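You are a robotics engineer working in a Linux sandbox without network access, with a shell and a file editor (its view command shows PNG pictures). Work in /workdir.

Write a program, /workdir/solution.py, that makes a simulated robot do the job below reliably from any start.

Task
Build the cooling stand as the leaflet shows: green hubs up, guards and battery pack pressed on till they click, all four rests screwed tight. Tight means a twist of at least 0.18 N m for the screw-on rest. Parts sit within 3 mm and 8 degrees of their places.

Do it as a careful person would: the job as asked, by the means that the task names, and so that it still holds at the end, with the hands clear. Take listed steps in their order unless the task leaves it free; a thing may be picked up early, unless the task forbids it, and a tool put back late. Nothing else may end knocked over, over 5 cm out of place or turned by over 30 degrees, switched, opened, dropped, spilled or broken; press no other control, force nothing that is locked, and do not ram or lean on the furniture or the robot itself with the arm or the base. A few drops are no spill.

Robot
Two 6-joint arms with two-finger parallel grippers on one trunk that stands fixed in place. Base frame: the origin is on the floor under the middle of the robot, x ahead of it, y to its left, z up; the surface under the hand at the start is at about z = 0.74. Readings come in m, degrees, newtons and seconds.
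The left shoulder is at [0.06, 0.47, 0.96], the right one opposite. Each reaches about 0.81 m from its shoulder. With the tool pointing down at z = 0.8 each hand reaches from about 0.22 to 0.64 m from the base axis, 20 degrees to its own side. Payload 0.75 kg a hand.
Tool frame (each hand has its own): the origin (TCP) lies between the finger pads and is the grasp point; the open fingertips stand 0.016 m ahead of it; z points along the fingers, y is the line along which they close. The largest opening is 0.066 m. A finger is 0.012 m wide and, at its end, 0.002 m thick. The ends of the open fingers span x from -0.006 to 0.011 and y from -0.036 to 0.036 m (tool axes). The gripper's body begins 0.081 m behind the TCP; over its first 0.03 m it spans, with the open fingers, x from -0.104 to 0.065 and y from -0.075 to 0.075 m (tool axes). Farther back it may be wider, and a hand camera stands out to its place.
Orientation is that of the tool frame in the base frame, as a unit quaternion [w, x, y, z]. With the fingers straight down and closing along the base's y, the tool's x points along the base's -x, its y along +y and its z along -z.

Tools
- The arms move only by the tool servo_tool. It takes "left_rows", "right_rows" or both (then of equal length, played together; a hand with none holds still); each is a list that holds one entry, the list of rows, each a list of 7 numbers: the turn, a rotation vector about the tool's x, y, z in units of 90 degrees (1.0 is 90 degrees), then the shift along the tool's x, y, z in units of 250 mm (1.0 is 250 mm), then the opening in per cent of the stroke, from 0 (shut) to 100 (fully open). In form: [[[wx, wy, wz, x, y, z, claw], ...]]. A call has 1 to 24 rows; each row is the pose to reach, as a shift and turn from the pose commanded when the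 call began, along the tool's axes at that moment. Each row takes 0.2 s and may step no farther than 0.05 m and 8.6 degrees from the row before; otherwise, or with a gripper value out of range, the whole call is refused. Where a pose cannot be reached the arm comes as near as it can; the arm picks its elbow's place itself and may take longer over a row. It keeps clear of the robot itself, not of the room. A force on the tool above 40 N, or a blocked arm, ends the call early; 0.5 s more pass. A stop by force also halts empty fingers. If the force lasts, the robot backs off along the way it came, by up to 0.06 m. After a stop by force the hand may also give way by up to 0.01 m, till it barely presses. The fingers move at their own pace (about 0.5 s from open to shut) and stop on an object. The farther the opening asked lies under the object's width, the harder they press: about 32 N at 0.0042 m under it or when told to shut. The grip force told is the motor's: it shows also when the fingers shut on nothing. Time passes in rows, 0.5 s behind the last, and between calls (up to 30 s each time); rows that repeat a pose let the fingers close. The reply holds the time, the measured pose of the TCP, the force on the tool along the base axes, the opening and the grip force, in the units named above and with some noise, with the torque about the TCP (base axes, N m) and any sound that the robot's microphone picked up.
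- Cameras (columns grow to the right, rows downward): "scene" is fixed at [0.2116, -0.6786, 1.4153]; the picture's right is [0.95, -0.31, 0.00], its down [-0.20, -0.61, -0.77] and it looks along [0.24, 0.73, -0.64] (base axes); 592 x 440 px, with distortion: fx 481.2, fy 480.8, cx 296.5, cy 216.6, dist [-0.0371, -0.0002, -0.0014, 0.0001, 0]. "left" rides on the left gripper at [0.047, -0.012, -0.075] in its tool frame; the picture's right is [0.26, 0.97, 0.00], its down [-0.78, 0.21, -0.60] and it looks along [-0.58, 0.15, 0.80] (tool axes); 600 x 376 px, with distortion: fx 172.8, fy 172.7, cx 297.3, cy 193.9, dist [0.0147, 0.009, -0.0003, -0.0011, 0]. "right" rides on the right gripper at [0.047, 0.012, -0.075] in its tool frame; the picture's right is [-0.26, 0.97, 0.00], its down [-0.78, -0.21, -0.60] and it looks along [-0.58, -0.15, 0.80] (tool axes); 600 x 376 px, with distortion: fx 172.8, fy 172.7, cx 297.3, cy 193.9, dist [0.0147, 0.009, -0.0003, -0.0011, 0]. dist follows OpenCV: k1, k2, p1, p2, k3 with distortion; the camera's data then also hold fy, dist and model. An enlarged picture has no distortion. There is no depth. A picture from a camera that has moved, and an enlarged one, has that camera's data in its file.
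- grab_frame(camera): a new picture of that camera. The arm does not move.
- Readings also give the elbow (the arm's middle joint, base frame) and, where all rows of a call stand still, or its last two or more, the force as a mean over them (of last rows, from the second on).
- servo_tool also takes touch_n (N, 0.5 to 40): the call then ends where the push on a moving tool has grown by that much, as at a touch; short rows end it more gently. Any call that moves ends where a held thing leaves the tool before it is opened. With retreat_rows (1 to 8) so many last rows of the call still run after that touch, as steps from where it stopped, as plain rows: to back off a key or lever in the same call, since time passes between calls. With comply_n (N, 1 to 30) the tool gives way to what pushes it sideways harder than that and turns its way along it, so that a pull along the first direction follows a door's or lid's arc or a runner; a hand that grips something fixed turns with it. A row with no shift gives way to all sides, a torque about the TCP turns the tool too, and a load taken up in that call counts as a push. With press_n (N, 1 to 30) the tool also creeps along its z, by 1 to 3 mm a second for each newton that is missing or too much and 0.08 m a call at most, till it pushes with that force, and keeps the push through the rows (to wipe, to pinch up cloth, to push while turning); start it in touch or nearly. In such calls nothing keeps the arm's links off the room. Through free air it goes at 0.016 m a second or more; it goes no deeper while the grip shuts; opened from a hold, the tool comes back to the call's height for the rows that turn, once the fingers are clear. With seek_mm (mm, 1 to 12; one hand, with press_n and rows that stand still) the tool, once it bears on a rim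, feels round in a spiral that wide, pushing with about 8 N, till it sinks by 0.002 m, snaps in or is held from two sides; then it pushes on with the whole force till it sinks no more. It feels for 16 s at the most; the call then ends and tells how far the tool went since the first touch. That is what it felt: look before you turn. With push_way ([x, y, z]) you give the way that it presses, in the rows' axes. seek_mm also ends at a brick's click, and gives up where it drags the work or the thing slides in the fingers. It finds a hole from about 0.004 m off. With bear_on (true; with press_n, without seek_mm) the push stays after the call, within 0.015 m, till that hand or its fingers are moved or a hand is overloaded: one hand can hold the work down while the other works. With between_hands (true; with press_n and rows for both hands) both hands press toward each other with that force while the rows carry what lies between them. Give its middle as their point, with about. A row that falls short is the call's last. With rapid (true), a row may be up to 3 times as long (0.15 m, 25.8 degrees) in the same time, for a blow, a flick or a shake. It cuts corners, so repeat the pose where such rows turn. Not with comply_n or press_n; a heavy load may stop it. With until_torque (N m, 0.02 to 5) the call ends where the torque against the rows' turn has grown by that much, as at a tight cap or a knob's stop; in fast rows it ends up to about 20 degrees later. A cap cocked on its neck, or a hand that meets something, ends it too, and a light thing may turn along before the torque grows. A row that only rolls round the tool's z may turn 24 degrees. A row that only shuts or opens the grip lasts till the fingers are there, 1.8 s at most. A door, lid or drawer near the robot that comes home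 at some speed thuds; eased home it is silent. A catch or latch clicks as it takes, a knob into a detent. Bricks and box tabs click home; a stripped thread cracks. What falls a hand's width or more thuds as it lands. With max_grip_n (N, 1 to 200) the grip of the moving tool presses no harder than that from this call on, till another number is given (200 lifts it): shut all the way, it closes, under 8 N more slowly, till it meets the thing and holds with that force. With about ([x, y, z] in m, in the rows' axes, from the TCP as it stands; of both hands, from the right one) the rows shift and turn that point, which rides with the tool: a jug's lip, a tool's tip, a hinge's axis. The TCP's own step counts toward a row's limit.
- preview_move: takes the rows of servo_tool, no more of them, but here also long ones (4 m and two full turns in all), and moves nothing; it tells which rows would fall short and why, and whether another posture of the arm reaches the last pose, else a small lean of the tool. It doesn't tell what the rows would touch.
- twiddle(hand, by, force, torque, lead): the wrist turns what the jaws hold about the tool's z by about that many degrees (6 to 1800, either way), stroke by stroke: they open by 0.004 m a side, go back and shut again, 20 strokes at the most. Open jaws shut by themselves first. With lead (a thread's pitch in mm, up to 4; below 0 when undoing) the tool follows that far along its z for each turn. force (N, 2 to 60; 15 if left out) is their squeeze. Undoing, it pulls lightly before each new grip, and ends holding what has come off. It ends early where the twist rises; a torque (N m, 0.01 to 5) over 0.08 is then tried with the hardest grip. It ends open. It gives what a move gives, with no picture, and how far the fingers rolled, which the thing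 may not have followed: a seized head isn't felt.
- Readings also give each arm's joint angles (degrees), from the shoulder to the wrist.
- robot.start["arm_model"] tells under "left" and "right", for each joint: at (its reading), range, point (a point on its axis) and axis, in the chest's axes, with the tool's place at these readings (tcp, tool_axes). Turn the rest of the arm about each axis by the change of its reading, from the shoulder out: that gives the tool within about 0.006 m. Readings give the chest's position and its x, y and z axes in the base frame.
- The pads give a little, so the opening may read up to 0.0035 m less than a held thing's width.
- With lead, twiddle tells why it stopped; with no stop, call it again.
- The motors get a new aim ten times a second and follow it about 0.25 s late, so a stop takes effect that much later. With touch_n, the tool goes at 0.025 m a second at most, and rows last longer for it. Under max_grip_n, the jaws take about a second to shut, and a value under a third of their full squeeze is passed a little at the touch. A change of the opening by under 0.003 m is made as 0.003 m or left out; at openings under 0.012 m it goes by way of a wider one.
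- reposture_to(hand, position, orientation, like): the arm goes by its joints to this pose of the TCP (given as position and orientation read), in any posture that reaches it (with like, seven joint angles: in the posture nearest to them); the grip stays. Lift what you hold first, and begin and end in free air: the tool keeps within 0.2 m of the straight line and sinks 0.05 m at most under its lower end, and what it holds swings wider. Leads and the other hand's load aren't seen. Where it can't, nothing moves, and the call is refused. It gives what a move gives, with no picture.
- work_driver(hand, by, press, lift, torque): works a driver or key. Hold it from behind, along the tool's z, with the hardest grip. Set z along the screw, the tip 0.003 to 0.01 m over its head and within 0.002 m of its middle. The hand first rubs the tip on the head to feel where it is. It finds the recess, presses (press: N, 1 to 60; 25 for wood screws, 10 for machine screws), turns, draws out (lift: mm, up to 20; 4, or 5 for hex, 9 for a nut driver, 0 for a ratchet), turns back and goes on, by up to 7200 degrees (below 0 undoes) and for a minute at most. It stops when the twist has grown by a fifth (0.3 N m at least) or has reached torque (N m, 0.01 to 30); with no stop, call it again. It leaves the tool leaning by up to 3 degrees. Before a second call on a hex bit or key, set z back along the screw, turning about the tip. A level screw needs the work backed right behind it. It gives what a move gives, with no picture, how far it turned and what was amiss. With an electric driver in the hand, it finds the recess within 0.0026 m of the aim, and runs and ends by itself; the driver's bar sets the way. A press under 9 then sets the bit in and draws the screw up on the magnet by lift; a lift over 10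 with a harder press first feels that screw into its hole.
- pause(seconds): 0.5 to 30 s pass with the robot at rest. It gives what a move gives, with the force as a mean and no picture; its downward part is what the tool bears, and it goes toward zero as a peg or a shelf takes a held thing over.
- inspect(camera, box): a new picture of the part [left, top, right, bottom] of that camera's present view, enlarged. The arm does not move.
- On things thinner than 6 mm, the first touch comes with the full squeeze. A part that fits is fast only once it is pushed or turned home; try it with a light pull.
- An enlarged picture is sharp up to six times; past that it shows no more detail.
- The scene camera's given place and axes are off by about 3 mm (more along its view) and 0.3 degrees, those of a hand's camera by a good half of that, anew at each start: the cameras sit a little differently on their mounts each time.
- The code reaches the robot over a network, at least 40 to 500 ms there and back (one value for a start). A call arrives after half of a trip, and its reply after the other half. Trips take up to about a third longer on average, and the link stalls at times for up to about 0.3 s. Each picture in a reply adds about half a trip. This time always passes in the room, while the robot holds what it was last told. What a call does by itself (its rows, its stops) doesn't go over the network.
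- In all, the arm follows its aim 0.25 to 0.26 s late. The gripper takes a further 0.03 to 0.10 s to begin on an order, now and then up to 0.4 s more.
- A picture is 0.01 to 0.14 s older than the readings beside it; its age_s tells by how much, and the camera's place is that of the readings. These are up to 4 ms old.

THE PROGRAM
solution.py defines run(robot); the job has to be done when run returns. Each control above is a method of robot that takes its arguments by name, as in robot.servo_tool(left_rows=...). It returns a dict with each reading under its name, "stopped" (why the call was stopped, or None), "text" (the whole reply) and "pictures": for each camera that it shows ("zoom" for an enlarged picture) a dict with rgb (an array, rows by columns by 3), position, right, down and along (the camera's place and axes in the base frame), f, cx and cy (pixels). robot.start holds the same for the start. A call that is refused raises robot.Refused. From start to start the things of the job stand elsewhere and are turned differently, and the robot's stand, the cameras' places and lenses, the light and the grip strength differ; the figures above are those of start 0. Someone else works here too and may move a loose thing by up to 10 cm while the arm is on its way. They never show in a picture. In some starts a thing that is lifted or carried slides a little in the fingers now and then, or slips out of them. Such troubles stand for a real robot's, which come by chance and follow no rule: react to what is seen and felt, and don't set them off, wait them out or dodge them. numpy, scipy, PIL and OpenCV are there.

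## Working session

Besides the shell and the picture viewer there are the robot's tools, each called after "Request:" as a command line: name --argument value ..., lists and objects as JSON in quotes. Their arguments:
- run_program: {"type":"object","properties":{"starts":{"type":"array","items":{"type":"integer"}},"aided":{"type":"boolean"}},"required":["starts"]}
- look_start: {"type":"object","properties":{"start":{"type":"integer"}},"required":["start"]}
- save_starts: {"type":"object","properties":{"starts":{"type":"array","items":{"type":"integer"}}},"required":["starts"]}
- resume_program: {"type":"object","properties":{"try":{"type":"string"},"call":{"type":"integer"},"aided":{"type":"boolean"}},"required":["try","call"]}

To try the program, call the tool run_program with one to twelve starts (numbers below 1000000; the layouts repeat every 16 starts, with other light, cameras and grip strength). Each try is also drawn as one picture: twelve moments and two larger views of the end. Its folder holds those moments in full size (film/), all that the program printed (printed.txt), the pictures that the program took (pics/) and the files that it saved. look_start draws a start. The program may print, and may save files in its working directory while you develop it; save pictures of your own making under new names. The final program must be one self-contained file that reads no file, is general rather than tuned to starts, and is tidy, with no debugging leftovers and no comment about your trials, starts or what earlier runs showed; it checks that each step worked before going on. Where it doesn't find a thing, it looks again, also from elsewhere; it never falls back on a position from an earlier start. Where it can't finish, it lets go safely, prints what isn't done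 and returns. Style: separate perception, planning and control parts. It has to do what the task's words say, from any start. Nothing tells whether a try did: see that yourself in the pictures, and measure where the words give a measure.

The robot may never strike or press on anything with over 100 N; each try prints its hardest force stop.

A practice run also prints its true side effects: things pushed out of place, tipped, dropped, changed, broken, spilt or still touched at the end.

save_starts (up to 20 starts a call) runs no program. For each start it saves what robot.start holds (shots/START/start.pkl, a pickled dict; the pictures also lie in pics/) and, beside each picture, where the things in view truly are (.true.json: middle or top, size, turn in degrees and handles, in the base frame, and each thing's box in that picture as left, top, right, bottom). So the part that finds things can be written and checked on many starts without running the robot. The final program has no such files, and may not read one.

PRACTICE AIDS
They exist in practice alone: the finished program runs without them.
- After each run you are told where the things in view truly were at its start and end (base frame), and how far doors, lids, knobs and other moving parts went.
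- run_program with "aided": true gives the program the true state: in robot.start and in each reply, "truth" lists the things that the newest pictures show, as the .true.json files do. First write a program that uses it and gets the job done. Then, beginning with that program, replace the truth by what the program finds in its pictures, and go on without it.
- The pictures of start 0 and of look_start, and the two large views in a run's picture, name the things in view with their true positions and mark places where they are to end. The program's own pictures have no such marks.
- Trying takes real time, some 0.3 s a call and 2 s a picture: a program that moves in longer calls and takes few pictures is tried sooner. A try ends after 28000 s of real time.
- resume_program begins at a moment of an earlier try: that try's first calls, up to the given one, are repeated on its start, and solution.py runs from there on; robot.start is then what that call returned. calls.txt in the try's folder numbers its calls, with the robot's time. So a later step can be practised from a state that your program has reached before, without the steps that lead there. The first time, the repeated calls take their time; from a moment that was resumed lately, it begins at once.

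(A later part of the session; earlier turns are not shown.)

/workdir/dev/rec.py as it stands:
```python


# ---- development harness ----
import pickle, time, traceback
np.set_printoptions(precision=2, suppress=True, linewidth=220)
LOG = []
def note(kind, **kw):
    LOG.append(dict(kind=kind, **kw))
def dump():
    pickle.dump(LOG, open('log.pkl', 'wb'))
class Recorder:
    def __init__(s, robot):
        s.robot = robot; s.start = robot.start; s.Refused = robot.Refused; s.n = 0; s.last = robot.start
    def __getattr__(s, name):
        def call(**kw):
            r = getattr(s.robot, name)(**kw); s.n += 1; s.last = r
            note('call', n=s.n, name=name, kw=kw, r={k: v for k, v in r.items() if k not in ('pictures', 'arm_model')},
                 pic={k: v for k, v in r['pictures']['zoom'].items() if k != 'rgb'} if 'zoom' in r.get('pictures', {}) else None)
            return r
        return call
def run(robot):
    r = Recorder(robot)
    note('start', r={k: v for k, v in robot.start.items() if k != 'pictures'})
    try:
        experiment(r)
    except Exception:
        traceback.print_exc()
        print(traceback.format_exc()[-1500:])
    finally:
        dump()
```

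Request:
run_program --starts '[0,1,4,7,8,9,13,15]' --aided true

```text
start 0: the program ran to its end; ended at 8 s after 4 calls; force stops 0; side effects: none; picture: runs/015_start0/film.png
truly, at the start (base frame, m): stand plate middle [0.526, 0.064, 0.784], turned -90.0 degrees; dust filter middle [0.374, 0.165, 0.756], turned -71.0 degrees; quiet case fan middle [0.381, 0.272, 0.759], turned 85.0 degrees; dust filter middle [0.367, -0.004, 0.756], turned 32.0 degrees; quiet case fan middle [0.449, 0.383, 0.759], turned -2.0 degrees; dust filter middle [0.361, -0.247, 0.756], turned 145.0 degrees; quiet case fan middle [0.569, 0.324, 0.759], turned 82.0 degrees; spacer post middle [0.398, 0.098, 0.771], turned 119.0 degrees; spacer post middle [0.378, -0.186, 0.771], turned -129.0 degrees; spacer post middle [0.624, -0.239, 0.771], turned -101.0 degrees; spacer post middle [0.423, -0.117, 0.771], turned 74.0 degrees; finger guard middle [0.372, 0.379, 0.756], turned 138.0 degrees; finger guard middle [0.497, 0.503, 0.744], turned 112.0 degrees; finger guard middle [0.64, 0.437, 0.755], turned -18.0 degrees; screw-on rest middle [0.464, -0.24, 0.76], turned 28.0 degrees; screw-on rest middle [0.561, -0.309, 0.76], turned -27.0 degrees
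truly, at the end (base frame, m): stand plate middle [0.526, 0.064, 0.784], turned -90.0 degrees; dust filter middle [0.374, 0.165, 0.756], turned -71.0 degrees; quiet case fan middle [0.381, 0.272, 0.759], turned 85.0 degrees; dust filter middle [0.367, -0.004, 0.756], turned 32.0 degrees; quiet case fan middle [0.449, 0.383, 0.759], turned -2.0 degrees; dust filter middle [0.361, -0.247, 0.756], turned 145.0 degrees; quiet case fan middle [0.569, 0.324, 0.759], turned 82.0 degrees; spacer post middle [0.398, 0.098, 0.771], turned 119.0 degrees; spacer post middle [0.378, -0.186, 0.771], turned -129.0 degrees; spacer post middle [0.624, -0.239, 0.771], turned -101.0 degrees; spacer post middle [0.423, -0.117, 0.771], turned 74.0 degrees; finger guard middle [0.372, 0.379, 0.756], turned 138.0 degrees; finger guard middle [0.497, 0.503, 0.744], turned 112.0 degrees; finger guard middle [0.64, 0.437, 0.755], turned -18.0 degrees; screw-on rest middle [0.464, -0.24, 0.76], turned 28.0 degrees; screw-on rest middle [0.353, -0.088, 0.76], turned 64.0 degrees
Traceback (most recent call last):
  File "solution.py", line 694, in run
    experiment(r)
    ~~~~~~~~~~^^^
  File "solution.py", line 713, in experiment
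    move(sd,pose((x,y,.95),DOWN)); snap(sd,'survey')
                                   ~~~~^^^^^^^^^^^^^
  File "solution.py", line 706, in snap
    v=eyes[sd].look(pts,margin); note('view',side=sd,tag=tag,n=robot.n,q=arms[sd].q,opening=arms[sd].opening,mount=eyes[sd].mount,**kw)
  File "solution.py", line 558, in look
    self.arm.read(reply)
    ~~~~~~~~~~~~~^^^^^^^
  File "solution.py", line 597, in read
    self.read_tool = pose(value("position"), Rotation.from_quat(np.roll(value("orientation"), -1)).as_matrix())
                          ~~~~~^^^^^^^^^^^^
  File "solution.py", line 595, in value
    return np.asarray(reply[f"{self.side}_{name}"], float)
                      ~~~~~^^^^^^^^^^^^^^^^^^^^^^^
KeyError: 'left_position'
Traceback (most recent call last):
  File "solution.py", line 694, in run
    experiment(r)
    ~~~~~~~~~~^^^
  File "solution.py", line 713, in experiment
    move(sd,pose((x,y,.95),DOWN)); snap(sd,'survey')
                                   ~~~~^^^^^^^^^^^^^
  File "solution.py", line 706, in snap
    v=eyes[sd].look(pts,margin); note('view',side=sd,tag=tag,n=robot.n,q=arms[sd].q,opening=arms[sd].opening,mount=eyes[sd].mount,**kw)
  File "solution.py", line 558, in look
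    self.arm.read(reply)
    ~~~~~~~~~~~~~^^^^^^^
  File "solution.py", line 597, in read
    self.read_tool = pose(value("position"), Rotation.from_quat(np.roll(value("orientation"), -1)).as_matrix())
                          ~~~~~^^^^^^^^^^^^
  File "solution.py", line 595, in value
    return np.asarray(reply[f"{self.side}_{name}"], float)
                      ~~~~~^^^^^^^^^^^^^^^^^^^^^^^
KeyError: 'left_position'

start 1: the program ran to its end; ended at 9 s after 4 calls; force stops 0; side effects: none; picture: runs/015_start1/film.png
truly, at the start (base frame, m): stand plate middle [0.525, 0.05, 0.784], turned -90.0 degrees; dust filter middle [0.578, 0.314, 0.756], turned 148.0 degrees; quiet case fan middle [0.371, 0.346, 0.759], turned -10.0 degrees; dust filter middle [0.38, 0.05, 0.756], turned -90.0 degrees; quiet case fan middle [0.495, 0.279, 0.759], turned -69.0 degrees; dust filter middle [0.38, -0.045, 0.756], turned -90.0 degrees; quiet case fan middle [0.572, 0.454, 0.758], turned -180.0 degrees; spacer post middle [0.676, -0.257, 0.759], turned 96.0 degrees; spacer post middle [0.52, -0.254, 0.771], turned 101.0 degrees; spacer post middle [0.457, -0.193, 0.771], turned 124.0 degrees; spacer post middle [0.381, -0.265, 0.771], turned -28.0 degrees; finger guard middle [0.36, 0.419, 0.756], turned -84.0 degrees; finger guard middle [0.473, 0.365, 0.756], turned -12.0 degrees; finger guard middle [0.353, 0.498, 0.744], turned 21.0 degrees; screw-on rest middle [0.361, -0.124, 0.76], turned -100.0 degrees; screw-on rest middle [0.519, -0.164, 0.76], turned -40.0 degrees
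truly, at the end (base frame, m): stand plate middle [0.525, 0.05, 0.784], turned -90.0 degrees; dust filter middle [0.578, 0.314, 0.756], turned 148.0 degrees; quiet case fan middle [0.371, 0.346, 0.759], turned -10.0 degrees; dust filter middle [0.38, 0.05, 0.756], turned -90.0 degrees; quiet case fan middle [0.495, 0.279, 0.759], turned -69.0 degrees; dust filter middle [0.38, -0.045, 0.756], turned -90.0 degrees; quiet case fan middle [0.572, 0.454, 0.758], turned -180.0 degrees; spacer post middle [0.676, -0.257, 0.759], turned 96.0 degrees; spacer post middle [0.52, -0.254, 0.771], turned 101.0 degrees; spacer post middle [0.457, -0.193, 0.771], turned 124.0 degrees; spacer post middle [0.381, -0.265, 0.771], turned -28.0 degrees; finger guard middle [0.36, 0.419, 0.756], turned -84.0 degrees; finger guard middle [0.473, 0.365, 0.756], turned -12.0 degrees; finger guard middle [0.353, 0.498, 0.744], turned 21.0 degrees; screw-on rest middle [0.361, -0.124, 0.76], turned -100.0 degrees; screw-on rest middle [0.519, -0.164, 0.76], turned -40.0 degrees
Traceback (most recent call last):
  File "solution.py", line 694, in run
    experiment(r)
    ~~~~~~~~~~^^^
  File "solution.py", line 713, in experiment
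    move(sd,pose((x,y,.95),DOWN)); snap(sd,'survey')
                                   ~~~~^^^^^^^^^^^^^
  File "solution.py", line 706, in snap
    v=eyes[sd].look(pts,margin); note('view',side=sd,tag=tag,n=robot.n,q=arms[sd].q,opening=arms[sd].opening,mount=eyes[sd].mount,**kw)
  File "solution.py", line 558, in look
    self.arm.read(reply)
    ~~~~~~~~~~~~~^^^^^^^
  File "solution.py", line 597, in read
    self.read_tool = pose(value("position"), Rotation.from_quat(np.roll(value("orientation"), -1)).as_matrix())
                          ~~~~~^^^^^^^^^^^^
  File "solution.py", line 595, in value
    return np.asarray(reply[f"{self.side}_{name}"], float)
                      ~~~~~^^^^^^^^^^^^^^^^^^^^^^^
KeyError: 'left_position'
Traceback (most recent call last):
  File "solution.py", line 694, in run
    experiment(r)
    ~~~~~~~~~~^^^
  File "solution.py", line 713, in experiment
    move(sd,pose((x,y,.95),DOWN)); snap(sd,'survey')
                                   ~~~~^^^^^^^^^^^^^
  File "solution.py", line 706, in snap
    v=eyes[sd].look(pts,margin); note('view',side=sd,tag=tag,n=robot.n,q=arms[sd].q,opening=arms[sd].opening,mount=eyes[sd].mount,**kw)
  File "solution.py", line 558, in look
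    self.arm.read(reply)
    ~~~~~~~~~~~~~^^^^^^^
  File "solution.py", line 597, in read
    self.read_tool = pose(value("position"), Rotation.from_quat(np.roll(value("orientation"), -1)).as_matrix())
                          ~~~~~^^^^^^^^^^^^
  File "solution.py", line 595, in value
    return np.asarray(reply[f"{self.side}_{name}"], float)
                      ~~~~~^^^^^^^^^^^^^^^^^^^^^^^
KeyError: 'left_position'

start 4: the program ran to its end; ended at 9 s after 4 calls; force stops 0; side effects: none; picture: runs/015_start4/film.png
truly, at the start (base frame, m): stand plate middle [0.525, 0.15, 0.784], turned -90.0 degrees; dust filter middle [0.38, 0.245, 0.756], turned -90.0 degrees; quiet case fan middle [0.471, 0.557, 0.757], turned 94.0 degrees; dust filter middle [0.392, 0.16, 0.756], turned -73.0 degrees; quiet case fan middle [0.504, 0.355, 0.759], turned 88.0 degrees; dust filter middle [0.367, 0.052, 0.756], turned -149.0 degrees; quiet case fan middle [0.662, 0.531, 0.753], turned -68.0 degrees; spacer post middle [0.516, -0.221, 0.771], turned 31.0 degrees; spacer post middle [0.537, -0.092, 0.771], turned -50.0 degrees; spacer post middle [0.38, -0.213, 0.771], turned -163.0 degrees; spacer post middle [0.567, -0.164, 0.771], turned 29.0 degrees; finger guard middle [0.572, 0.48, 0.756], turned -25.0 degrees; finger guard middle [0.382, 0.36, 0.756], turned 32.0 degrees; finger guard middle [0.374, 0.623, 0.744], turned -146.0 degrees; screw-on rest middle [0.343, -0.029, 0.76], turned 173.0 degrees; screw-on rest middle [0.448, -0.227, 0.76], turned 114.0 degrees
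truly, at the end (base frame, m): stand plate middle [0.525, 0.15, 0.784], turned -90.0 degrees; dust filter middle [0.38, 0.245, 0.756], turned -90.0 degrees; quiet case fan middle [0.471, 0.557, 0.757], turned 94.0 degrees; dust filter middle [0.392, 0.16, 0.756], turned -73.0 degrees; quiet case fan middle [0.504, 0.355, 0.759], turned 88.0 degrees; dust filter middle [0.367, 0.052, 0.756], turned -149.0 degrees; quiet case fan middle [0.662, 0.531, 0.753], turned -68.0 degrees; spacer post middle [0.516, -0.221, 0.771], turned 31.0 degrees; spacer post middle [0.537, -0.092, 0.771], turned -50.0 degrees; spacer post middle [0.38, -0.213, 0.771], turned -163.0 degrees; spacer post middle [0.567, -0.164, 0.771], turned 29.0 degrees; finger guard middle [0.572, 0.48, 0.756], turned -25.0 degrees; finger guard middle [0.382, 0.36, 0.756], turned 32.0 degrees; finger guard middle [0.374, 0.623, 0.744], turned -146.0 degrees; screw-on rest middle [0.343, -0.029, 0.76], turned 173.0 degrees; screw-on rest middle [0.448, -0.227, 0.76], turned 114.0 degrees
Traceback (most recent call last):
  File "solution.py", line 694, in run
    experiment(r)
    ~~~~~~~~~~^^^
  File "solution.py", line 713, in experiment
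    move(sd,pose((x,y,.95),DOWN)); snap(sd,'survey')
                                   ~~~~^^^^^^^^^^^^^
  File "solution.py", line 706, in snap
    v=eyes[sd].look(pts,margin); note('view',side=sd,tag=tag,n=robot.n,q=arms[sd].q,opening=arms[sd].opening,mount=eyes[sd].mount,**kw)
  File "solution.py", line 558, in look
    self.arm.read(reply)
    ~~~~~~~~~~~~~^^^^^^^
  File "solution.py", line 597, in read
    self.read_tool = pose(value("position"), Rotation.from_quat(np.roll(value("orientation"), -1)).as_matrix())
                          ~~~~~^^^^^^^^^^^^
  File "solution.py", line 595, in value
    return np.asarray(reply[f"{self.side}_{name}"], float)
                      ~~~~~^^^^^^^^^^^^^^^^^^^^^^^
KeyError: 'left_position'
Traceback (most recent call last):
  File "solution.py", line 694, in run
    experiment(r)
    ~~~~~~~~~~^^^
  File "solution.py", line 713, in experiment
    move(sd,pose((x,y,.95),DOWN)); snap(sd,'survey')
                                   ~~~~^^^^^^^^^^^^^
  File "solution.py", line 706, in snap
    v=eyes[sd].look(pts,margin); note('view',side=sd,tag=tag,n=robot.n,q=arms[sd].q,opening=arms[sd].opening,mount=eyes[sd].mount,**kw)
  File "solution.py", line 558, in look
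    self.arm.read(reply)
    ~~~~~~~~~~~~~^^^^^^^
  File "solution.py", line 597, in read
    self.read_tool = pose(value("position"), Rotation.from_quat(np.roll(value("orientation"), -1)).as_matrix())
                          ~~~~~^^^^^^^^^^^^
  File "solution.py", line 595, in value
    return np.asarray(reply[f"{self.side}_{name}"], float)
                      ~~~~~^^^^^^^^^^^^^^^^^^^^^^^
KeyError: 'left_position'

start 7: the program ran to its end; ended at 11 s after 4 calls; force stops 0; side effects: none; picture: runs/015_start7/film.png
truly, at the start (base frame, m): stand plate middle [0.525, 0.1, 0.784], turned -90.0 degrees; dust filter middle [0.407, 0.209, 0.756], turned 75.0 degrees; quiet case fan middle [0.495, 0.522, 0.754], turned 106.0 degrees; dust filter middle [0.372, 0.119, 0.756], turned -45.0 degrees; quiet case fan middle [0.66, 0.391, 0.754], turned 42.0 degrees; dust filter middle [0.402, -0.019, 0.756], turned -113.0 degrees; quiet case fan middle [0.581, 0.534, 0.754], turned -38.0 degrees; spacer post middle [0.539, -0.259, 0.771], turned 130.0 degrees; spacer post middle [0.338, 0.059, 0.771], turned -167.0 degrees; spacer post middle [0.567, -0.32, 0.75], turned 180.0 degrees; spacer post middle [0.572, -0.091, 0.771], turned 10.0 degrees; finger guard middle [0.368, 0.388, 0.756], turned 151.0 degrees; finger guard middle [0.573, 0.361, 0.756], turned -36.0 degrees; finger guard middle [0.349, 0.549, 0.744], turned 76.0 degrees; screw-on rest middle [0.67, -0.196, 0.748], turned -107.0 degrees; screw-on rest middle [0.575, -0.211, 0.76], turned 67.0 degrees
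truly, at the end (base frame, m): stand plate middle [0.525, 0.1, 0.784], turned -90.0 degrees; dust filter middle [0.407, 0.209, 0.756], turned 75.0 degrees; quiet case fan middle [0.495, 0.522, 0.754], turned 106.0 degrees; dust filter middle [0.372, 0.119, 0.756], turned -45.0 degrees; quiet case fan middle [0.66, 0.391, 0.754], turned 42.0 degrees; dust filter middle [0.402, -0.019, 0.756], turned -113.0 degrees; quiet case fan middle [0.581, 0.534, 0.754], turned -38.0 degrees; spacer post middle [0.539, -0.259, 0.771], turned 130.0 degrees; spacer post middle [0.338, 0.059, 0.771], turned -167.0 degrees; spacer post middle [0.567, -0.32, 0.75], turned 180.0 degrees; spacer post middle [0.572, -0.091, 0.771], turned 10.0 degrees; finger guard middle [0.368, 0.388, 0.756], turned 151.0 degrees; finger guard middle [0.573, 0.361, 0.756], turned -36.0 degrees; finger guard middle [0.349, 0.549, 0.744], turned 76.0 degrees; screw-on rest middle [0.67, -0.196, 0.748], turned -107.0 degrees; screw-on rest middle [0.575, -0.211, 0.76], turned 67.0 degrees
Traceback (most recent call last):
  File "solution.py", line 694, in run
    experiment(r)
    ~~~~~~~~~~^^^
  File "solution.py", line 713, in experiment
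    move(sd,pose((x,y,.95),DOWN)); snap(sd,'survey')
                                   ~~~~^^^^^^^^^^^^^
  File "solution.py", line 706, in snap
    v=eyes[sd].look(pts,margin); note('view',side=sd,tag=tag,n=robot.n,q=arms[sd].q,opening=arms[sd].opening,mount=eyes[sd].mount,**kw)
  File "solution.py", line 558, in look
    self.arm.read(reply)
    ~~~~~~~~~~~~~^^^^^^^
  File "solution.py", line 597, in read
    self.read_tool = pose(value("position"), Rotation.from_quat(np.roll(value("orientation"), -1)).as_matrix())
                          ~~~~~^^^^^^^^^^^^
  File "solution.py", line 595, in value
    return np.asarray(reply[f"{self.side}_{name}"], float)
                      ~~~~~^^^^^^^^^^^^^^^^^^^^^^^
KeyError: 'left_position'
Traceback (most recent call last):
  File "solution.py", line 694, in run
    experiment(r)
    ~~~~~~~~~~^^^
  File "solution.py", line 713, in experiment
    move(sd,pose((x,y,.95),DOWN)); snap(sd,'survey')
                                   ~~~~^^^^^^^^^^^^^
  File "solution.py", line 706, in snap
    v=eyes[sd].look(pts,margin); note('view',side=sd,tag=tag,n=robot.n,q=arms[sd].q,opening=arms[sd].opening,mount=eyes[sd].mount,**kw)
  File "solution.py", line 558, in look
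    self.arm.read(reply)
    ~~~~~~~~~~~~~^^^^^^^
  File "solution.py", line 597, in read
    self.read_tool = pose(value("position"), Rotation.from_quat(np.roll(value("orientation"), -1)).as_matrix())
                          ~~~~~^^^^^^^^^^^^
  File "solution.py", line 595, in value
    return np.asarray(reply[f"{self.side}_{name}"], float)
                      ~~~~~^^^^^^^^^^^^^^^^^^^^^^^
KeyError: 'left_position'

start 8: the program ran to its end; ended at 9 s after 4 calls; force stops 0; side effects: none; picture: runs/015_start8/film.png
truly, at the start (base frame, m): stand plate middle [0.525, 0.05, 0.784], turned -90.0 degrees; dust filter middle [0.355, 0.135, 0.756], turned 85.0 degrees; quiet case fan middle [0.352, 0.435, 0.759], turned 174.0 degrees; dust filter middle [0.425, 0.307, 0.756], turned 92.0 degrees; quiet case fan middle [0.522, 0.474, 0.754], turned -27.0 degrees; dust filter middle [0.359, -0.073, 0.756], turned 121.0 degrees; quiet case fan middle [0.555, 0.386, 0.759], turned -62.0 degrees; spacer post middle [0.522, -0.146, 0.771], turned -37.0 degrees; spacer post middle [0.571, -0.327, 0.771], turned 141.0 degrees; spacer post middle [0.626, 0.109, 0.771], turned 7.0 degrees; spacer post middle [0.652, -0.319, 0.75], turned 86.0 degrees; finger guard middle [0.433, 0.466, 0.753], turned -42.0 degrees; finger guard middle [0.708, 0.444, 0.744], turned -49.0 degrees; finger guard middle [0.501, 0.264, 0.756], turned 156.0 degrees; screw-on rest middle [0.659, -0.196, 0.748], turned -46.0 degrees; screw-on rest middle [0.356, -0.192, 0.76], turned -136.0 degrees
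truly, at the end (base frame, m): stand plate middle [0.525, 0.05, 0.784], turned -90.0 degrees; dust filter middle [0.355, 0.135, 0.756], turned 85.0 degrees; quiet case fan middle [0.352, 0.435, 0.759], turned 174.0 degrees; dust filter middle [0.425, 0.307, 0.756], turned 92.0 degrees; quiet case fan middle [0.522, 0.474, 0.754], turned -27.0 degrees; dust filter middle [0.359, -0.073, 0.756], turned 121.0 degrees; quiet case fan middle [0.555, 0.386, 0.759], turned -62.0 degrees; spacer post middle [0.522, -0.146, 0.771], turned -37.0 degrees; spacer post middle [0.571, -0.327, 0.771], turned 141.0 degrees; spacer post middle [0.626, 0.109, 0.771], turned 7.0 degrees; spacer post middle [0.652, -0.319, 0.75], turned 86.0 degrees; finger guard middle [0.433, 0.466, 0.753], turned -42.0 degrees; finger guard middle [0.708, 0.444, 0.744], turned -49.0 degrees; finger guard middle [0.501, 0.264, 0.756], turned 156.0 degrees; screw-on rest middle [0.356, -0.192, 0.76], turned -136.0 degrees; screw-on rest middle [0.422, -0.311, 0.76], turned -160.0 degrees
Traceback (most recent call last):
  File "solution.py", line 694, in run
    experiment(r)
    ~~~~~~~~~~^^^
  File "solution.py", line 713, in experiment
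    move(sd,pose((x,y,.95),DOWN)); snap(sd,'survey')
                                   ~~~~^^^^^^^^^^^^^
  File "solution.py", line 706, in snap
    v=eyes[sd].look(pts,margin); note('view',side=sd,tag=tag,n=robot.n,q=arms[sd].q,opening=arms[sd].opening,mount=eyes[sd].mount,**kw)
  File "solution.py", line 558, in look
    self.arm.read(reply)
    ~~~~~~~~~~~~~^^^^^^^
  File "solution.py", line 597, in read
    self.read_tool = pose(value("position"), Rotation.from_quat(np.roll(value("orientation"), -1)).as_matrix())
                          ~~~~~^^^^^^^^^^^^
  File "solution.py", line 595, in value
    return np.asarray(reply[f"{self.side}_{name}"], float)
                      ~~~~~^^^^^^^^^^^^^^^^^^^^^^^
KeyError: 'left_position'
Traceback (most recent call last):
  File "solution.py", line 694, in run
    experiment(r)
    ~~~~~~~~~~^^^
  File "solution.py", line 713, in experiment
    move(sd,pose((x,y,.95),DOWN)); snap(sd,'survey')
                                   ~~~~^^^^^^^^^^^^^
  File "solution.py", line 706, in snap
    v=eyes[sd].look(pts,margin); note('view',side=sd,tag=tag,n=robot.n,q=arms[sd].q,opening=arms[sd].opening,mount=eyes[sd].mount,**kw)
  File "solution.py", line 558, in look
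    self.arm.read(reply)
    ~~~~~~~~~~~~~^^^^^^^
  File "solution.py", line 597, in read
    self.read_tool = pose(value("position"), Rotation.from_quat(np.roll(value("orientation"), -1)).as_matrix())
                          ~~~~~^^^^^^^^^^^^
  File "solution.py", line 595, in value
    return np.asarray(reply[f"{self.side}_{name}"], float)
                      ~~~~~^^^^^^^^^^^^^^^^^^^^^^^
KeyError: 'left_position'

start 9: the program ran to its end; ended at 9 s after 4 calls; force stops 0; side effects: none; picture: runs/015_start9/film.png
truly, at the start (base frame, m): stand plate middle [0.525, 0.05, 0.784], turned -90.0 degrees; dust filter middle [0.392, 0.132, 0.756], turned -118.0 degrees; quiet case fan middle [0.492, 0.371, 0.759], turned -119.0 degrees; dust filter middle [0.4, 0.056, 0.756], turned -94.0 degrees; quiet case fan middle [0.572, 0.36, 0.759], turned -177.0 degrees; dust filter middle [0.383, -0.018, 0.756], turned 160.0 degrees; quiet case fan middle [0.579, 0.254, 0.759], turned 56.0 degrees; spacer post middle [0.653, -0.263, 0.759], turned -31.0 degrees; spacer post middle [0.652, -0.221, 0.75], turned 81.0 degrees; spacer post middle [0.565, -0.268, 0.771], turned 30.0 degrees; spacer post middle [0.447, -0.155, 0.771], turned -153.0 degrees; finger guard middle [0.498, 0.525, 0.744], turned 152.0 degrees; finger guard middle [0.374, 0.358, 0.756], turned -65.0 degrees; finger guard middle [0.707, 0.419, 0.744], turned 159.0 degrees; screw-on rest middle [0.502, -0.164, 0.76], turned -16.0 degrees; screw-on rest middle [0.596, -0.324, 0.76], turned -143.0 degrees
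truly, at the end (base frame, m): stand plate middle [0.525, 0.05, 0.784], turned -90.0 degrees; dust filter middle [0.392, 0.132, 0.756], turned -118.0 degrees; quiet case fan middle [0.492, 0.371, 0.759], turned -119.0 degrees; dust filter middle [0.4, 0.056, 0.756], turned -94.0 degrees; quiet case fan middle [0.572, 0.36, 0.759], turned -177.0 degrees; dust filter middle [0.383, -0.018, 0.756], turned 160.0 degrees; quiet case fan middle [0.579, 0.254, 0.759], turned 56.0 degrees; spacer post middle [0.653, -0.263, 0.759], turned -31.0 degrees; spacer post middle [0.652, -0.221, 0.75], turned 81.0 degrees; spacer post middle [0.565, -0.268, 0.771], turned 30.0 degrees; spacer post middle [0.447, -0.155, 0.771], turned -153.0 degrees; finger guard middle [0.498, 0.525, 0.744], turned 152.0 degrees; finger guard middle [0.374, 0.358, 0.756], turned -65.0 degrees; finger guard middle [0.707, 0.419, 0.744], turned 159.0 degrees; screw-on rest middle [0.502, -0.164, 0.76], turned -16.0 degrees; screw-on rest middle [0.596, -0.324, 0.76], turned -143.0 degrees
Traceback (most recent call last):
  File "solution.py", line 694, in run
    experiment(r)
    ~~~~~~~~~~^^^
  File "solution.py", line 713, in experiment
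    move(sd,pose((x,y,.95),DOWN)); snap(sd,'survey')
                                   ~~~~^^^^^^^^^^^^^
  File "solution.py", line 706, in snap
    v=eyes[sd].look(pts,margin); note('view',side=sd,tag=tag,n=robot.n,q=arms[sd].q,opening=arms[sd].opening,mount=eyes[sd].mount,**kw)
  File "solution.py", line 558, in look
    self.arm.read(reply)
    ~~~~~~~~~~~~~^^^^^^^
  File "solution.py", line 597, in read
    self.read_tool = pose(value("position"), Rotation.from_quat(np.roll(value("orientation"), -1)).as_matrix())
                          ~~~~~^^^^^^^^^^^^
  File "solution.py", line 595, in value
    return np.asarray(reply[f"{self.side}_{name}"], float)
                      ~~~~~^^^^^^^^^^^^^^^^^^^^^^^
KeyError: 'left_position'
Traceback (most recent call last):
  File "solution.py", line 694, in run
    experiment(r)
    ~~~~~~~~~~^^^
  File "solution.py", line 713, in experiment
    move(sd,pose((x,y,.95),DOWN)); snap(sd,'survey')
                                   ~~~~^^^^^^^^^^^^^
  File "solution.py", line 706, in snap
    v=eyes[sd].look(pts,margin); note('view',side=sd,tag=tag,n=robot.n,q=arms[sd].q,opening=arms[sd].opening,mount=eyes[sd].mount,**kw)
  File "solution.py", line 558, in look
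    self.arm.read(reply)
    ~~~~~~~~~~~~~^^^^^^^
  File "solution.py", line 597, in read
    self.read_tool = pose(value("position"), Rotation.from_quat(np.roll(value("orientation"), -1)).as_matrix())
                          ~~~~~^^^^^^^^^^^^
  File "solution.py", line 595, in value
    return np.asarray(reply[f"{self.side}_{name}"], float)
                      ~~~~~^^^^^^^^^^^^^^^^^^^^^^^
KeyError: 'left_position'

start 13: the program ran to its end; ended at 10 s after 4 calls; force stops 0; side effects: none; picture: runs/015_start13/film.png
truly, at the start (base frame, m): stand plate middle [0.475, 0.1, 0.784], turned -90.0 degrees; dust filter middle [0.324, 0.255, 0.756], turned 132.0 degrees; quiet case fan middle [0.429, 0.527, 0.754], turned -150.0 degrees; dust filter middle [0.337, 0.359, 0.756], turned -118.0 degrees; quiet case fan middle [0.568, 0.434, 0.759], turned 119.0 degrees; dust filter middle [0.378, -0.252, 0.756], turned -170.0 degrees; quiet case fan middle [0.304, 0.121, 0.759], turned -99.0 degrees; spacer post middle [0.55, -0.225, 0.771], turned 29.0 degrees; spacer post middle [0.485, -0.201, 0.771], turned 26.0 degrees; spacer post middle [0.302, -0.235, 0.771], turned -83.0 degrees; spacer post middle [0.484, -0.139, 0.771], turned 11.0 degrees; finger guard middle [0.436, 0.432, 0.756], turned -62.0 degrees; finger guard middle [0.556, 0.518, 0.752], turned -80.0 degrees; finger guard middle [0.54, 0.323, 0.756], turned -35.0 degrees; screw-on rest middle [0.495, -0.255, 0.76], turned -3.0 degrees; screw-on rest middle [0.302, 0.016, 0.76], turned -180.0 degrees
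truly, at the end (base frame, m): stand plate middle [0.475, 0.1, 0.784], turned -90.0 degrees; dust filter middle [0.324, 0.255, 0.756], turned 132.0 degrees; quiet case fan middle [0.429, 0.527, 0.754], turned -150.0 degrees; dust filter middle [0.337, 0.359, 0.756], turned -118.0 degrees; quiet case fan middle [0.568, 0.434, 0.759], turned 119.0 degrees; dust filter middle [0.378, -0.252, 0.756], turned -170.0 degrees; quiet case fan middle [0.304, 0.121, 0.759], turned -99.0 degrees; spacer post middle [0.55, -0.225, 0.771], turned 29.0 degrees; spacer post middle [0.485, -0.201, 0.771], turned 26.0 degrees; spacer post middle [0.302, -0.235, 0.771], turned -83.0 degrees; spacer post middle [0.484, -0.139, 0.771], turned 11.0 degrees; finger guard middle [0.436, 0.432, 0.756], turned -62.0 degrees; finger guard middle [0.556, 0.518, 0.752], turned -80.0 degrees; finger guard middle [0.54, 0.323, 0.756], turned -35.0 degrees; screw-on rest middle [0.495, -0.255, 0.76], turned -3.0 degrees; screw-on rest middle [0.302, 0.016, 0.76], turned -180.0 degrees
Traceback (most recent call last):
  File "solution.py", line 694, in run
    experiment(r)
    ~~~~~~~~~~^^^
  File "solution.py", line 713, in experiment
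    move(sd,pose((x,y,.95),DOWN)); snap(sd,'survey')
                                   ~~~~^^^^^^^^^^^^^
  File "solution.py", line 706, in snap
    v=eyes[sd].look(pts,margin); note('view',side=sd,tag=tag,n=robot.n,q=arms[sd].q,opening=arms[sd].opening,mount=eyes[sd].mount,**kw)
  File "solution.py", line 558, in look
    self.arm.read(reply)
    ~~~~~~~~~~~~~^^^^^^^
  File "solution.py", line 597, in read
    self.read_tool = pose(value("position"), Rotation.from_quat(np.roll(value("orientation"), -1)).as_matrix())
                          ~~~~~^^^^^^^^^^^^
  File "solution.py", line 595, in value
    return np.asarray(reply[f"{self.side}_{name}"], float)
                      ~~~~~^^^^^^^^^^^^^^^^^^^^^^^
KeyError: 'left_position'
Traceback (most recent call last):
  File "solution.py", line 694, in run
    experiment(r)
    ~~~~~~~~~~^^^
  File "solution.py", line 713, in experiment
    move(sd,pose((x,y,.95),DOWN)); snap(sd,'survey')
                                   ~~~~^^^^^^^^^^^^^
  File "solution.py", line 706, in snap
    v=eyes[sd].look(pts,margin); note('view',side=sd,tag=tag,n=robot.n,q=arms[sd].q,opening=arms[sd].opening,mount=eyes[sd].mount,**kw)
  File "solution.py", line 558, in look
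    self.arm.read(reply)
    ~~~~~~~~~~~~~^^^^^^^
  File "solution.py", line 597, in read
    self.read_tool = pose(value("position"), Rotation.from_quat(np.roll(value("orientation"), -1)).as_matrix())
                          ~~~~~^^^^^^^^^^^^
  File "solution.py", line 595, in value
    return np.asarray(reply[f"{self.side}_{name}"], float)
                      ~~~~~^^^^^^^^^^^^^^^^^^^^^^^
KeyError: 'left_position'

start 15: the program ran to its end; ended at 10 s after 4 calls; force stops 0; side effects: none; picture: runs/015_start15/film.png
truly, at the start (base frame, m): stand plate middle [0.525, 0.05, 0.784], turned -90.0 degrees; dust filter middle [0.479, 0.248, 0.756], turned 173.0 degrees; quiet case fan middle [0.367, 0.24, 0.759], turned -63.0 degrees; dust filter middle [0.4, 0.055, 0.756], turned 129.0 degrees; quiet case fan middle [0.4, 0.484, 0.747], turned -3.0 degrees; dust filter middle [0.682, -0.223, 0.744], turned 107.0 degrees; quiet case fan middle [0.647, 0.301, 0.755], turned -97.0 degrees; spacer post middle [0.342, -0.117, 0.771], turned 171.0 degrees; spacer post middle [0.396, -0.243, 0.771], turned -152.0 degrees; spacer post middle [0.512, -0.229, 0.771], turned -179.0 degrees; spacer post middle [0.582, -0.262, 0.771], turned 145.0 degrees; finger guard middle [0.385, 0.385, 0.756], turned -90.0 degrees; finger guard middle [0.454, 0.356, 0.756], turned 1.0 degrees; finger guard middle [0.547, 0.433, 0.756], turned -12.0 degrees; screw-on rest middle [0.362, -0.174, 0.76], turned -36.0 degrees; screw-on rest middle [0.495, -0.279, 0.76], turned 159.0 degrees
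truly, at the end (base frame, m): stand plate middle [0.525, 0.05, 0.784], turned -90.0 degrees; dust filter middle [0.479, 0.248, 0.756], turned 173.0 degrees; quiet case fan middle [0.367, 0.24, 0.759], turned -63.0 degrees; dust filter middle [0.4, 0.055, 0.756], turned 129.0 degrees; quiet case fan middle [0.4, 0.484, 0.747], turned -3.0 degrees; dust filter middle [0.682, -0.223, 0.744], turned 107.0 degrees; quiet case fan middle [0.647, 0.301, 0.755], turned -97.0 degrees; spacer post middle [0.342, -0.117, 0.771], turned 171.0 degrees; spacer post middle [0.396, -0.243, 0.771], turned -152.0 degrees; spacer post middle [0.512, -0.229, 0.771], turned -179.0 degrees; spacer post middle [0.582, -0.262, 0.771], turned 145.0 degrees; finger guard middle [0.385, 0.385, 0.756], turned -90.0 degrees; finger guard middle [0.454, 0.356, 0.756], turned 1.0 degrees; finger guard middle [0.547, 0.433, 0.756], turned -12.0 degrees; screw-on rest middle [0.362, -0.174, 0.76], turned -36.0 degrees; screw-on rest middle [0.495, -0.279, 0.76], turned 159.0 degrees
Traceback (most recent call last):
  File "solution.py", line 694, in run
    experiment(r)
    ~~~~~~~~~~^^^
  File "solution.py", line 713, in experiment
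    move(sd,pose((x,y,.95),DOWN)); snap(sd,'survey')
                                   ~~~~^^^^^^^^^^^^^
  File "solution.py", line 706, in snap
    v=eyes[sd].look(pts,margin); note('view',side=sd,tag=tag,n=robot.n,q=arms[sd].q,opening=arms[sd].opening,mount=eyes[sd].mount,**kw)
  File "solution.py", line 558, in look
    self.arm.read(reply)
    ~~~~~~~~~~~~~^^^^^^^
  File "solution.py", line 597, in read
    self.read_tool = pose(value("position"), Rotation.from_quat(np.roll(value("orientation"), -1)).as_matrix())
                          ~~~~~^^^^^^^^^^^^
  File "solution.py", line 595, in value
    return np.asarray(reply[f"{self.side}_{name}"], float)
                      ~~~~~^^^^^^^^^^^^^^^^^^^^^^^
KeyError: 'left_position'
Traceback (most recent call last):
  File "solution.py", line 694, in run
    experiment(r)
    ~~~~~~~~~~^^^
  File "solution.py", line 713, in experiment
    move(sd,pose((x,y,.95),DOWN)); snap(sd,'survey')
                                   ~~~~^^^^^^^^^^^^^
  File "solution.py", line 706, in snap
    v=eyes[sd].look(pts,margin); note('view',side=sd,tag=tag,n=robot.n,q=arms[sd].q,opening=arms[sd].opening,mount=eyes[sd].mount,**kw)
  File "solution.py", line 558, in look
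    self.arm.read(reply)
    ~~~~~~~~~~~~~^^^^^^^
  File "solution.py", line 597, in read
    self.read_tool = pose(value("position"), Rotation.from_quat(np.roll(value("orientation"), -1)).as_matrix())
                          ~~~~~^^^^^^^^^^^^
  File "solution.py", line 595, in value
    return np.asarray(reply[f"{self.side}_{name}"], float)
                      ~~~~~^^^^^^^^^^^^^^^^^^^^^^^
KeyError: 'left_position'
```

```bash
cd /workdir && ls && cat mk.sh && wc -l src/* dev/*.py && cat src/a_0base.py src/a_linkage.py
```

```text
__pycache__
dev
mk.sh
pics
runs
shots
solution.py
src
start0
tools_truth.py
#!/bin/bash
# mk.sh experiment : builds solution.py from the sources, the recorder and one experiment
cd /workdir
if [ -z "$1" ]; then cat src/*.py > solution.py; else cat src/*.py dev/rec.py dev/x_$1.py > solution.py; fi
python3 -m py_compile solution.py && wc -l solution.py
  125 src/a_0base.py
   57 src/a_linkage.py
  168 src/b_shapes.py
  185 src/c_fit.py
   25 src/d_camera.py
  109 src/m_arm.py
   32 dev/e1.py
   16 dev/e10.py
   15 dev/e11.py
   13 dev/e12.py
    8 dev/e13.py
   26 dev/e14.py
   16 dev/e15.py
   16 dev/e2.py
   28 dev/e3.py
   10 dev/e4.py
   31 dev/e5.py
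   25 dev/e6.py
   19 dev/e7.py
   12 dev/e8.py
   14 dev/e9.py
   22 dev/fr1.py
   22 dev/fr2.py
   38 dev/kin0.py
   28 dev/lib0.py
   57 dev/load.py
   39 dev/meas0.py
   19 dev/meas1.py
   10 dev/mont.py
   15 dev/plot.py
   30 dev/rec.py
   15 dev/t1.py
    7 dev/t2.py
   23 dev/t3.py
   27 dev/t4.py
   34 dev/x_ctl.py
   35 dev/x_ctl2.py
   15 dev/x_glide.py
   28 dev/x_survey.py
 1414 total
"""Builds the cooling stand: filters, fans, guards, battery pack, spacer posts, screw-on rests.

The file has five parts: geometry, the shapes of the things, perception, planning and control.
The job that strings them together comes last. Lengths are in metres and angles in degrees;
a pose is a 4 x 4 matrix.
"""
import itertools
from dataclasses import dataclass, field

import cv2
import numpy as np
from scipy.spatial import ConvexHull
from scipy.spatial.transform import Rotation

# ======================================================================================
# Geometry
# ======================================================================================

MM = 0.001
X, Y, Z = np.eye(3)


def unit(v):
    v = np.asarray(v, float)
    return v / np.maximum(np.linalg.norm(v, axis=-1, keepdims=True), 1e-12)


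def spin(vector):
    """Rotation matrix of a rotation vector in degrees."""
    return cv2.Rodrigues(np.radians(np.asarray(vector, float)))[0]


def spin_of(rotation):
    """Rotation vector, in degrees, of a rotation matrix."""
    return Rotation.from_matrix(rotation[:3, :3]).as_rotvec(degrees=True)


def pose(position=(0, 0, 0), rotation=None):
    result = np.eye(4)
    result[:3, 3] = position
    if rotation is not None:
        result[:3, :3] = rotation
    return result


def turn(vector, about=(0, 0, 0)):
    """The motion that turns by a rotation vector about a point."""
    rotation = spin(vector)
    return pose(np.asarray(about) - rotation @ about, rotation)


def inverse(p):
    return pose(-p[:3, :3].T @ p[:3, 3], p[:3, :3].T)


def carry(p, points):
    return np.asarray(points) @ p[:3, :3].T + p[:3, 3]


def blend(a, b, share):
    """The pose that lies the given share of the way from a to b."""
    rotation = spin(share * spin_of(b[:3, :3] @ a[:3, :3].T)) @ a[:3, :3]
    return pose(a[:3, 3] + share * (b[:3, 3] - a[:3, 3]), rotation)


def gap(a, b):
    """Distance and angle between two poses."""
    return np.linalg.norm(a[:3, 3] - b[:3, 3]), np.linalg.norm(spin_of(a[:3, :3].T @ b[:3, :3]))


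def angle_between(a, b):
    return np.degrees(np.arccos(np.clip(unit(a) @ unit(b), -1, 1)))


def swing(a, b):
    """The least rotation that takes direction a to direction b."""
    return spin(unit(np.cross(a, b)) * angle_between(a, b))


def wrap(angle, period=360.0):
    return (angle + period / 2) % period - period / 2


def heading(direction):
    return np.degrees(np.arctan2(direction[1], direction[0]))


def compass(angle):
    """Level unit vectors with the given headings."""
    a = np.radians(angle)
    return np.stack([np.cos(a), np.sin(a), np.zeros_like(a)], axis=-1)


class Solid:
    """A convex body: the hull of some corners."""

    def __init__(self, corners, planes=None):
        self.corners = np.asarray(corners, float)
        if planes is None:
            planes = np.unique(ConvexHull(self.corners).equations.round(7), axis=0)
        self.planes = planes

    def at(self, p):
        return Solid(carry(p, self.corners), self.planes @ inverse(p))

    def depth(self, points):
        """About how far each point lies outside the body; below zero inside."""
        return (points @ self.planes[:, :3].T + self.planes[:, 3]).max(axis=1)

    def hides(self, points, grow=0.0):
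        """Which of the points cannot be seen from the origin for this body."""
        rate = points @ self.planes[:, :3].T
        cut = (grow - self.planes[:, 3]) / np.where(np.abs(rate) < 1e-12, 1e-12, rate)
        enter = np.where(rate < 0, cut, 0.0).max(axis=1)
        leave = np.where(rate >= 0, cut, 1.0).min(axis=1)
        return enter < leave


def box(low, high):
    return Solid(list(itertools.product(*zip(low, high))))


def drum(x, y, radius, bottom, top):
    rim = compass(np.arange(0, 360, 30.0)) * radius + [x, y, 0]
    return Solid(np.vstack([rim + Z * bottom, rim + Z * top]))


def about(axis, angle):
    """Rotation matrix of a turn about one of the coordinate axes."""
    return spin(axis * angle)


class Linkage:
    """One arm's joints: waist, shoulder, elbow, forearm roll, wrist pitch and wrist roll."""

    UPPER, FORE, HAND = np.array([0.06, 0.0, 0.3]), 0.3, 0.2
    STRAIGHT = np.degrees(np.arctan2(UPPER[0], UPPER[2]))         # the elbow's angle at full stretch

    def __init__(self, start, side):
        model = start["arm_model"][side]
        self.shoulder = np.add(start["chest position"], model["point"][1])
        self.low, self.high = np.delete(model["range"], 2, axis=0).T

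    def joints(self, q):
        """A point on each joint's axis, the axes, and the tool's pose."""
        waist = about(Z, q[0])
        fore = waist @ about(Y, q[1] + q[2])
        rolled = fore @ about(Z, q[3])
        hand = rolled @ about(Y, q[4]) @ about(Z, q[5])
        elbow = self.shoulder + waist @ about(Y, q[1]) @ self.UPPER
        wrist = elbow + fore[:, 2] * self.FORE
        return (np.array([self.shoulder, self.shoulder, elbow, wrist, wrist, wrist]),
                np.array([Z, waist[:, 1], waist[:, 1], fore[:, 2], rolled[:, 1], hand[:, 2]]),
                pose(wrist + hand[:, 2] * self.HAND, hand))

    def tool(self, q):
        return self.joints(q)[2]

    def jacobian(self, q):
        """The TCP's shift and turn for a radian of each joint."""
        points, axes, tool = self.joints(q)
        return np.c_[np.cross(axes, tool[:3, 3] - points), axes].T

    def weight(self, q):
        """The torque of the arm's own weight about each joint."""
        points, axes, tool = self.joints(q)
        shoulder, elbow, wrist = points[1:4]
        links = (((shoulder + elbow) / 2, 7.8, 2), ((elbow + wrist) / 2, 7.3, 3), ((wrist + tool[:3, 3]) / 2, 8.8, 6))
        return sum((np.cross(middle - points, -newtons * Z) * axes).sum(axis=1) * (np.arange(6) < carriers)
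                   for middle, newtons, carriers in links)

    def angles(self, tool):
        """The joint angles for a tool pose; out of reach, the elbow comes out straight."""
        x, y, z = tool[:3, 3] - tool[:3, 2] * self.HAND - self.shoulder
        upper = np.linalg.norm(self.UPPER)
        bend = np.arccos(np.clip((x * x + y * y + z * z - upper ** 2 - self.FORE ** 2)
                                 / (2 * upper * self.FORE), -1, 1))
        pitch = np.arctan2(np.hypot(x, y), z) - np.arctan2(self.FORE * np.sin(bend), upper + self.FORE * np.cos(bend))
        waist = heading((x, y))
        m = (about(Z, waist) @ about(Y, np.degrees(pitch + bend))).T @ tool[:3, :3]
        return np.array([waist, np.degrees(pitch) - self.STRAIGHT, np.degrees(bend) + self.STRAIGHT,
                         heading(m[:, 2]), angle_between(m[:, 2], Z), heading((-m[2, 0], m[2, 1]))])
```

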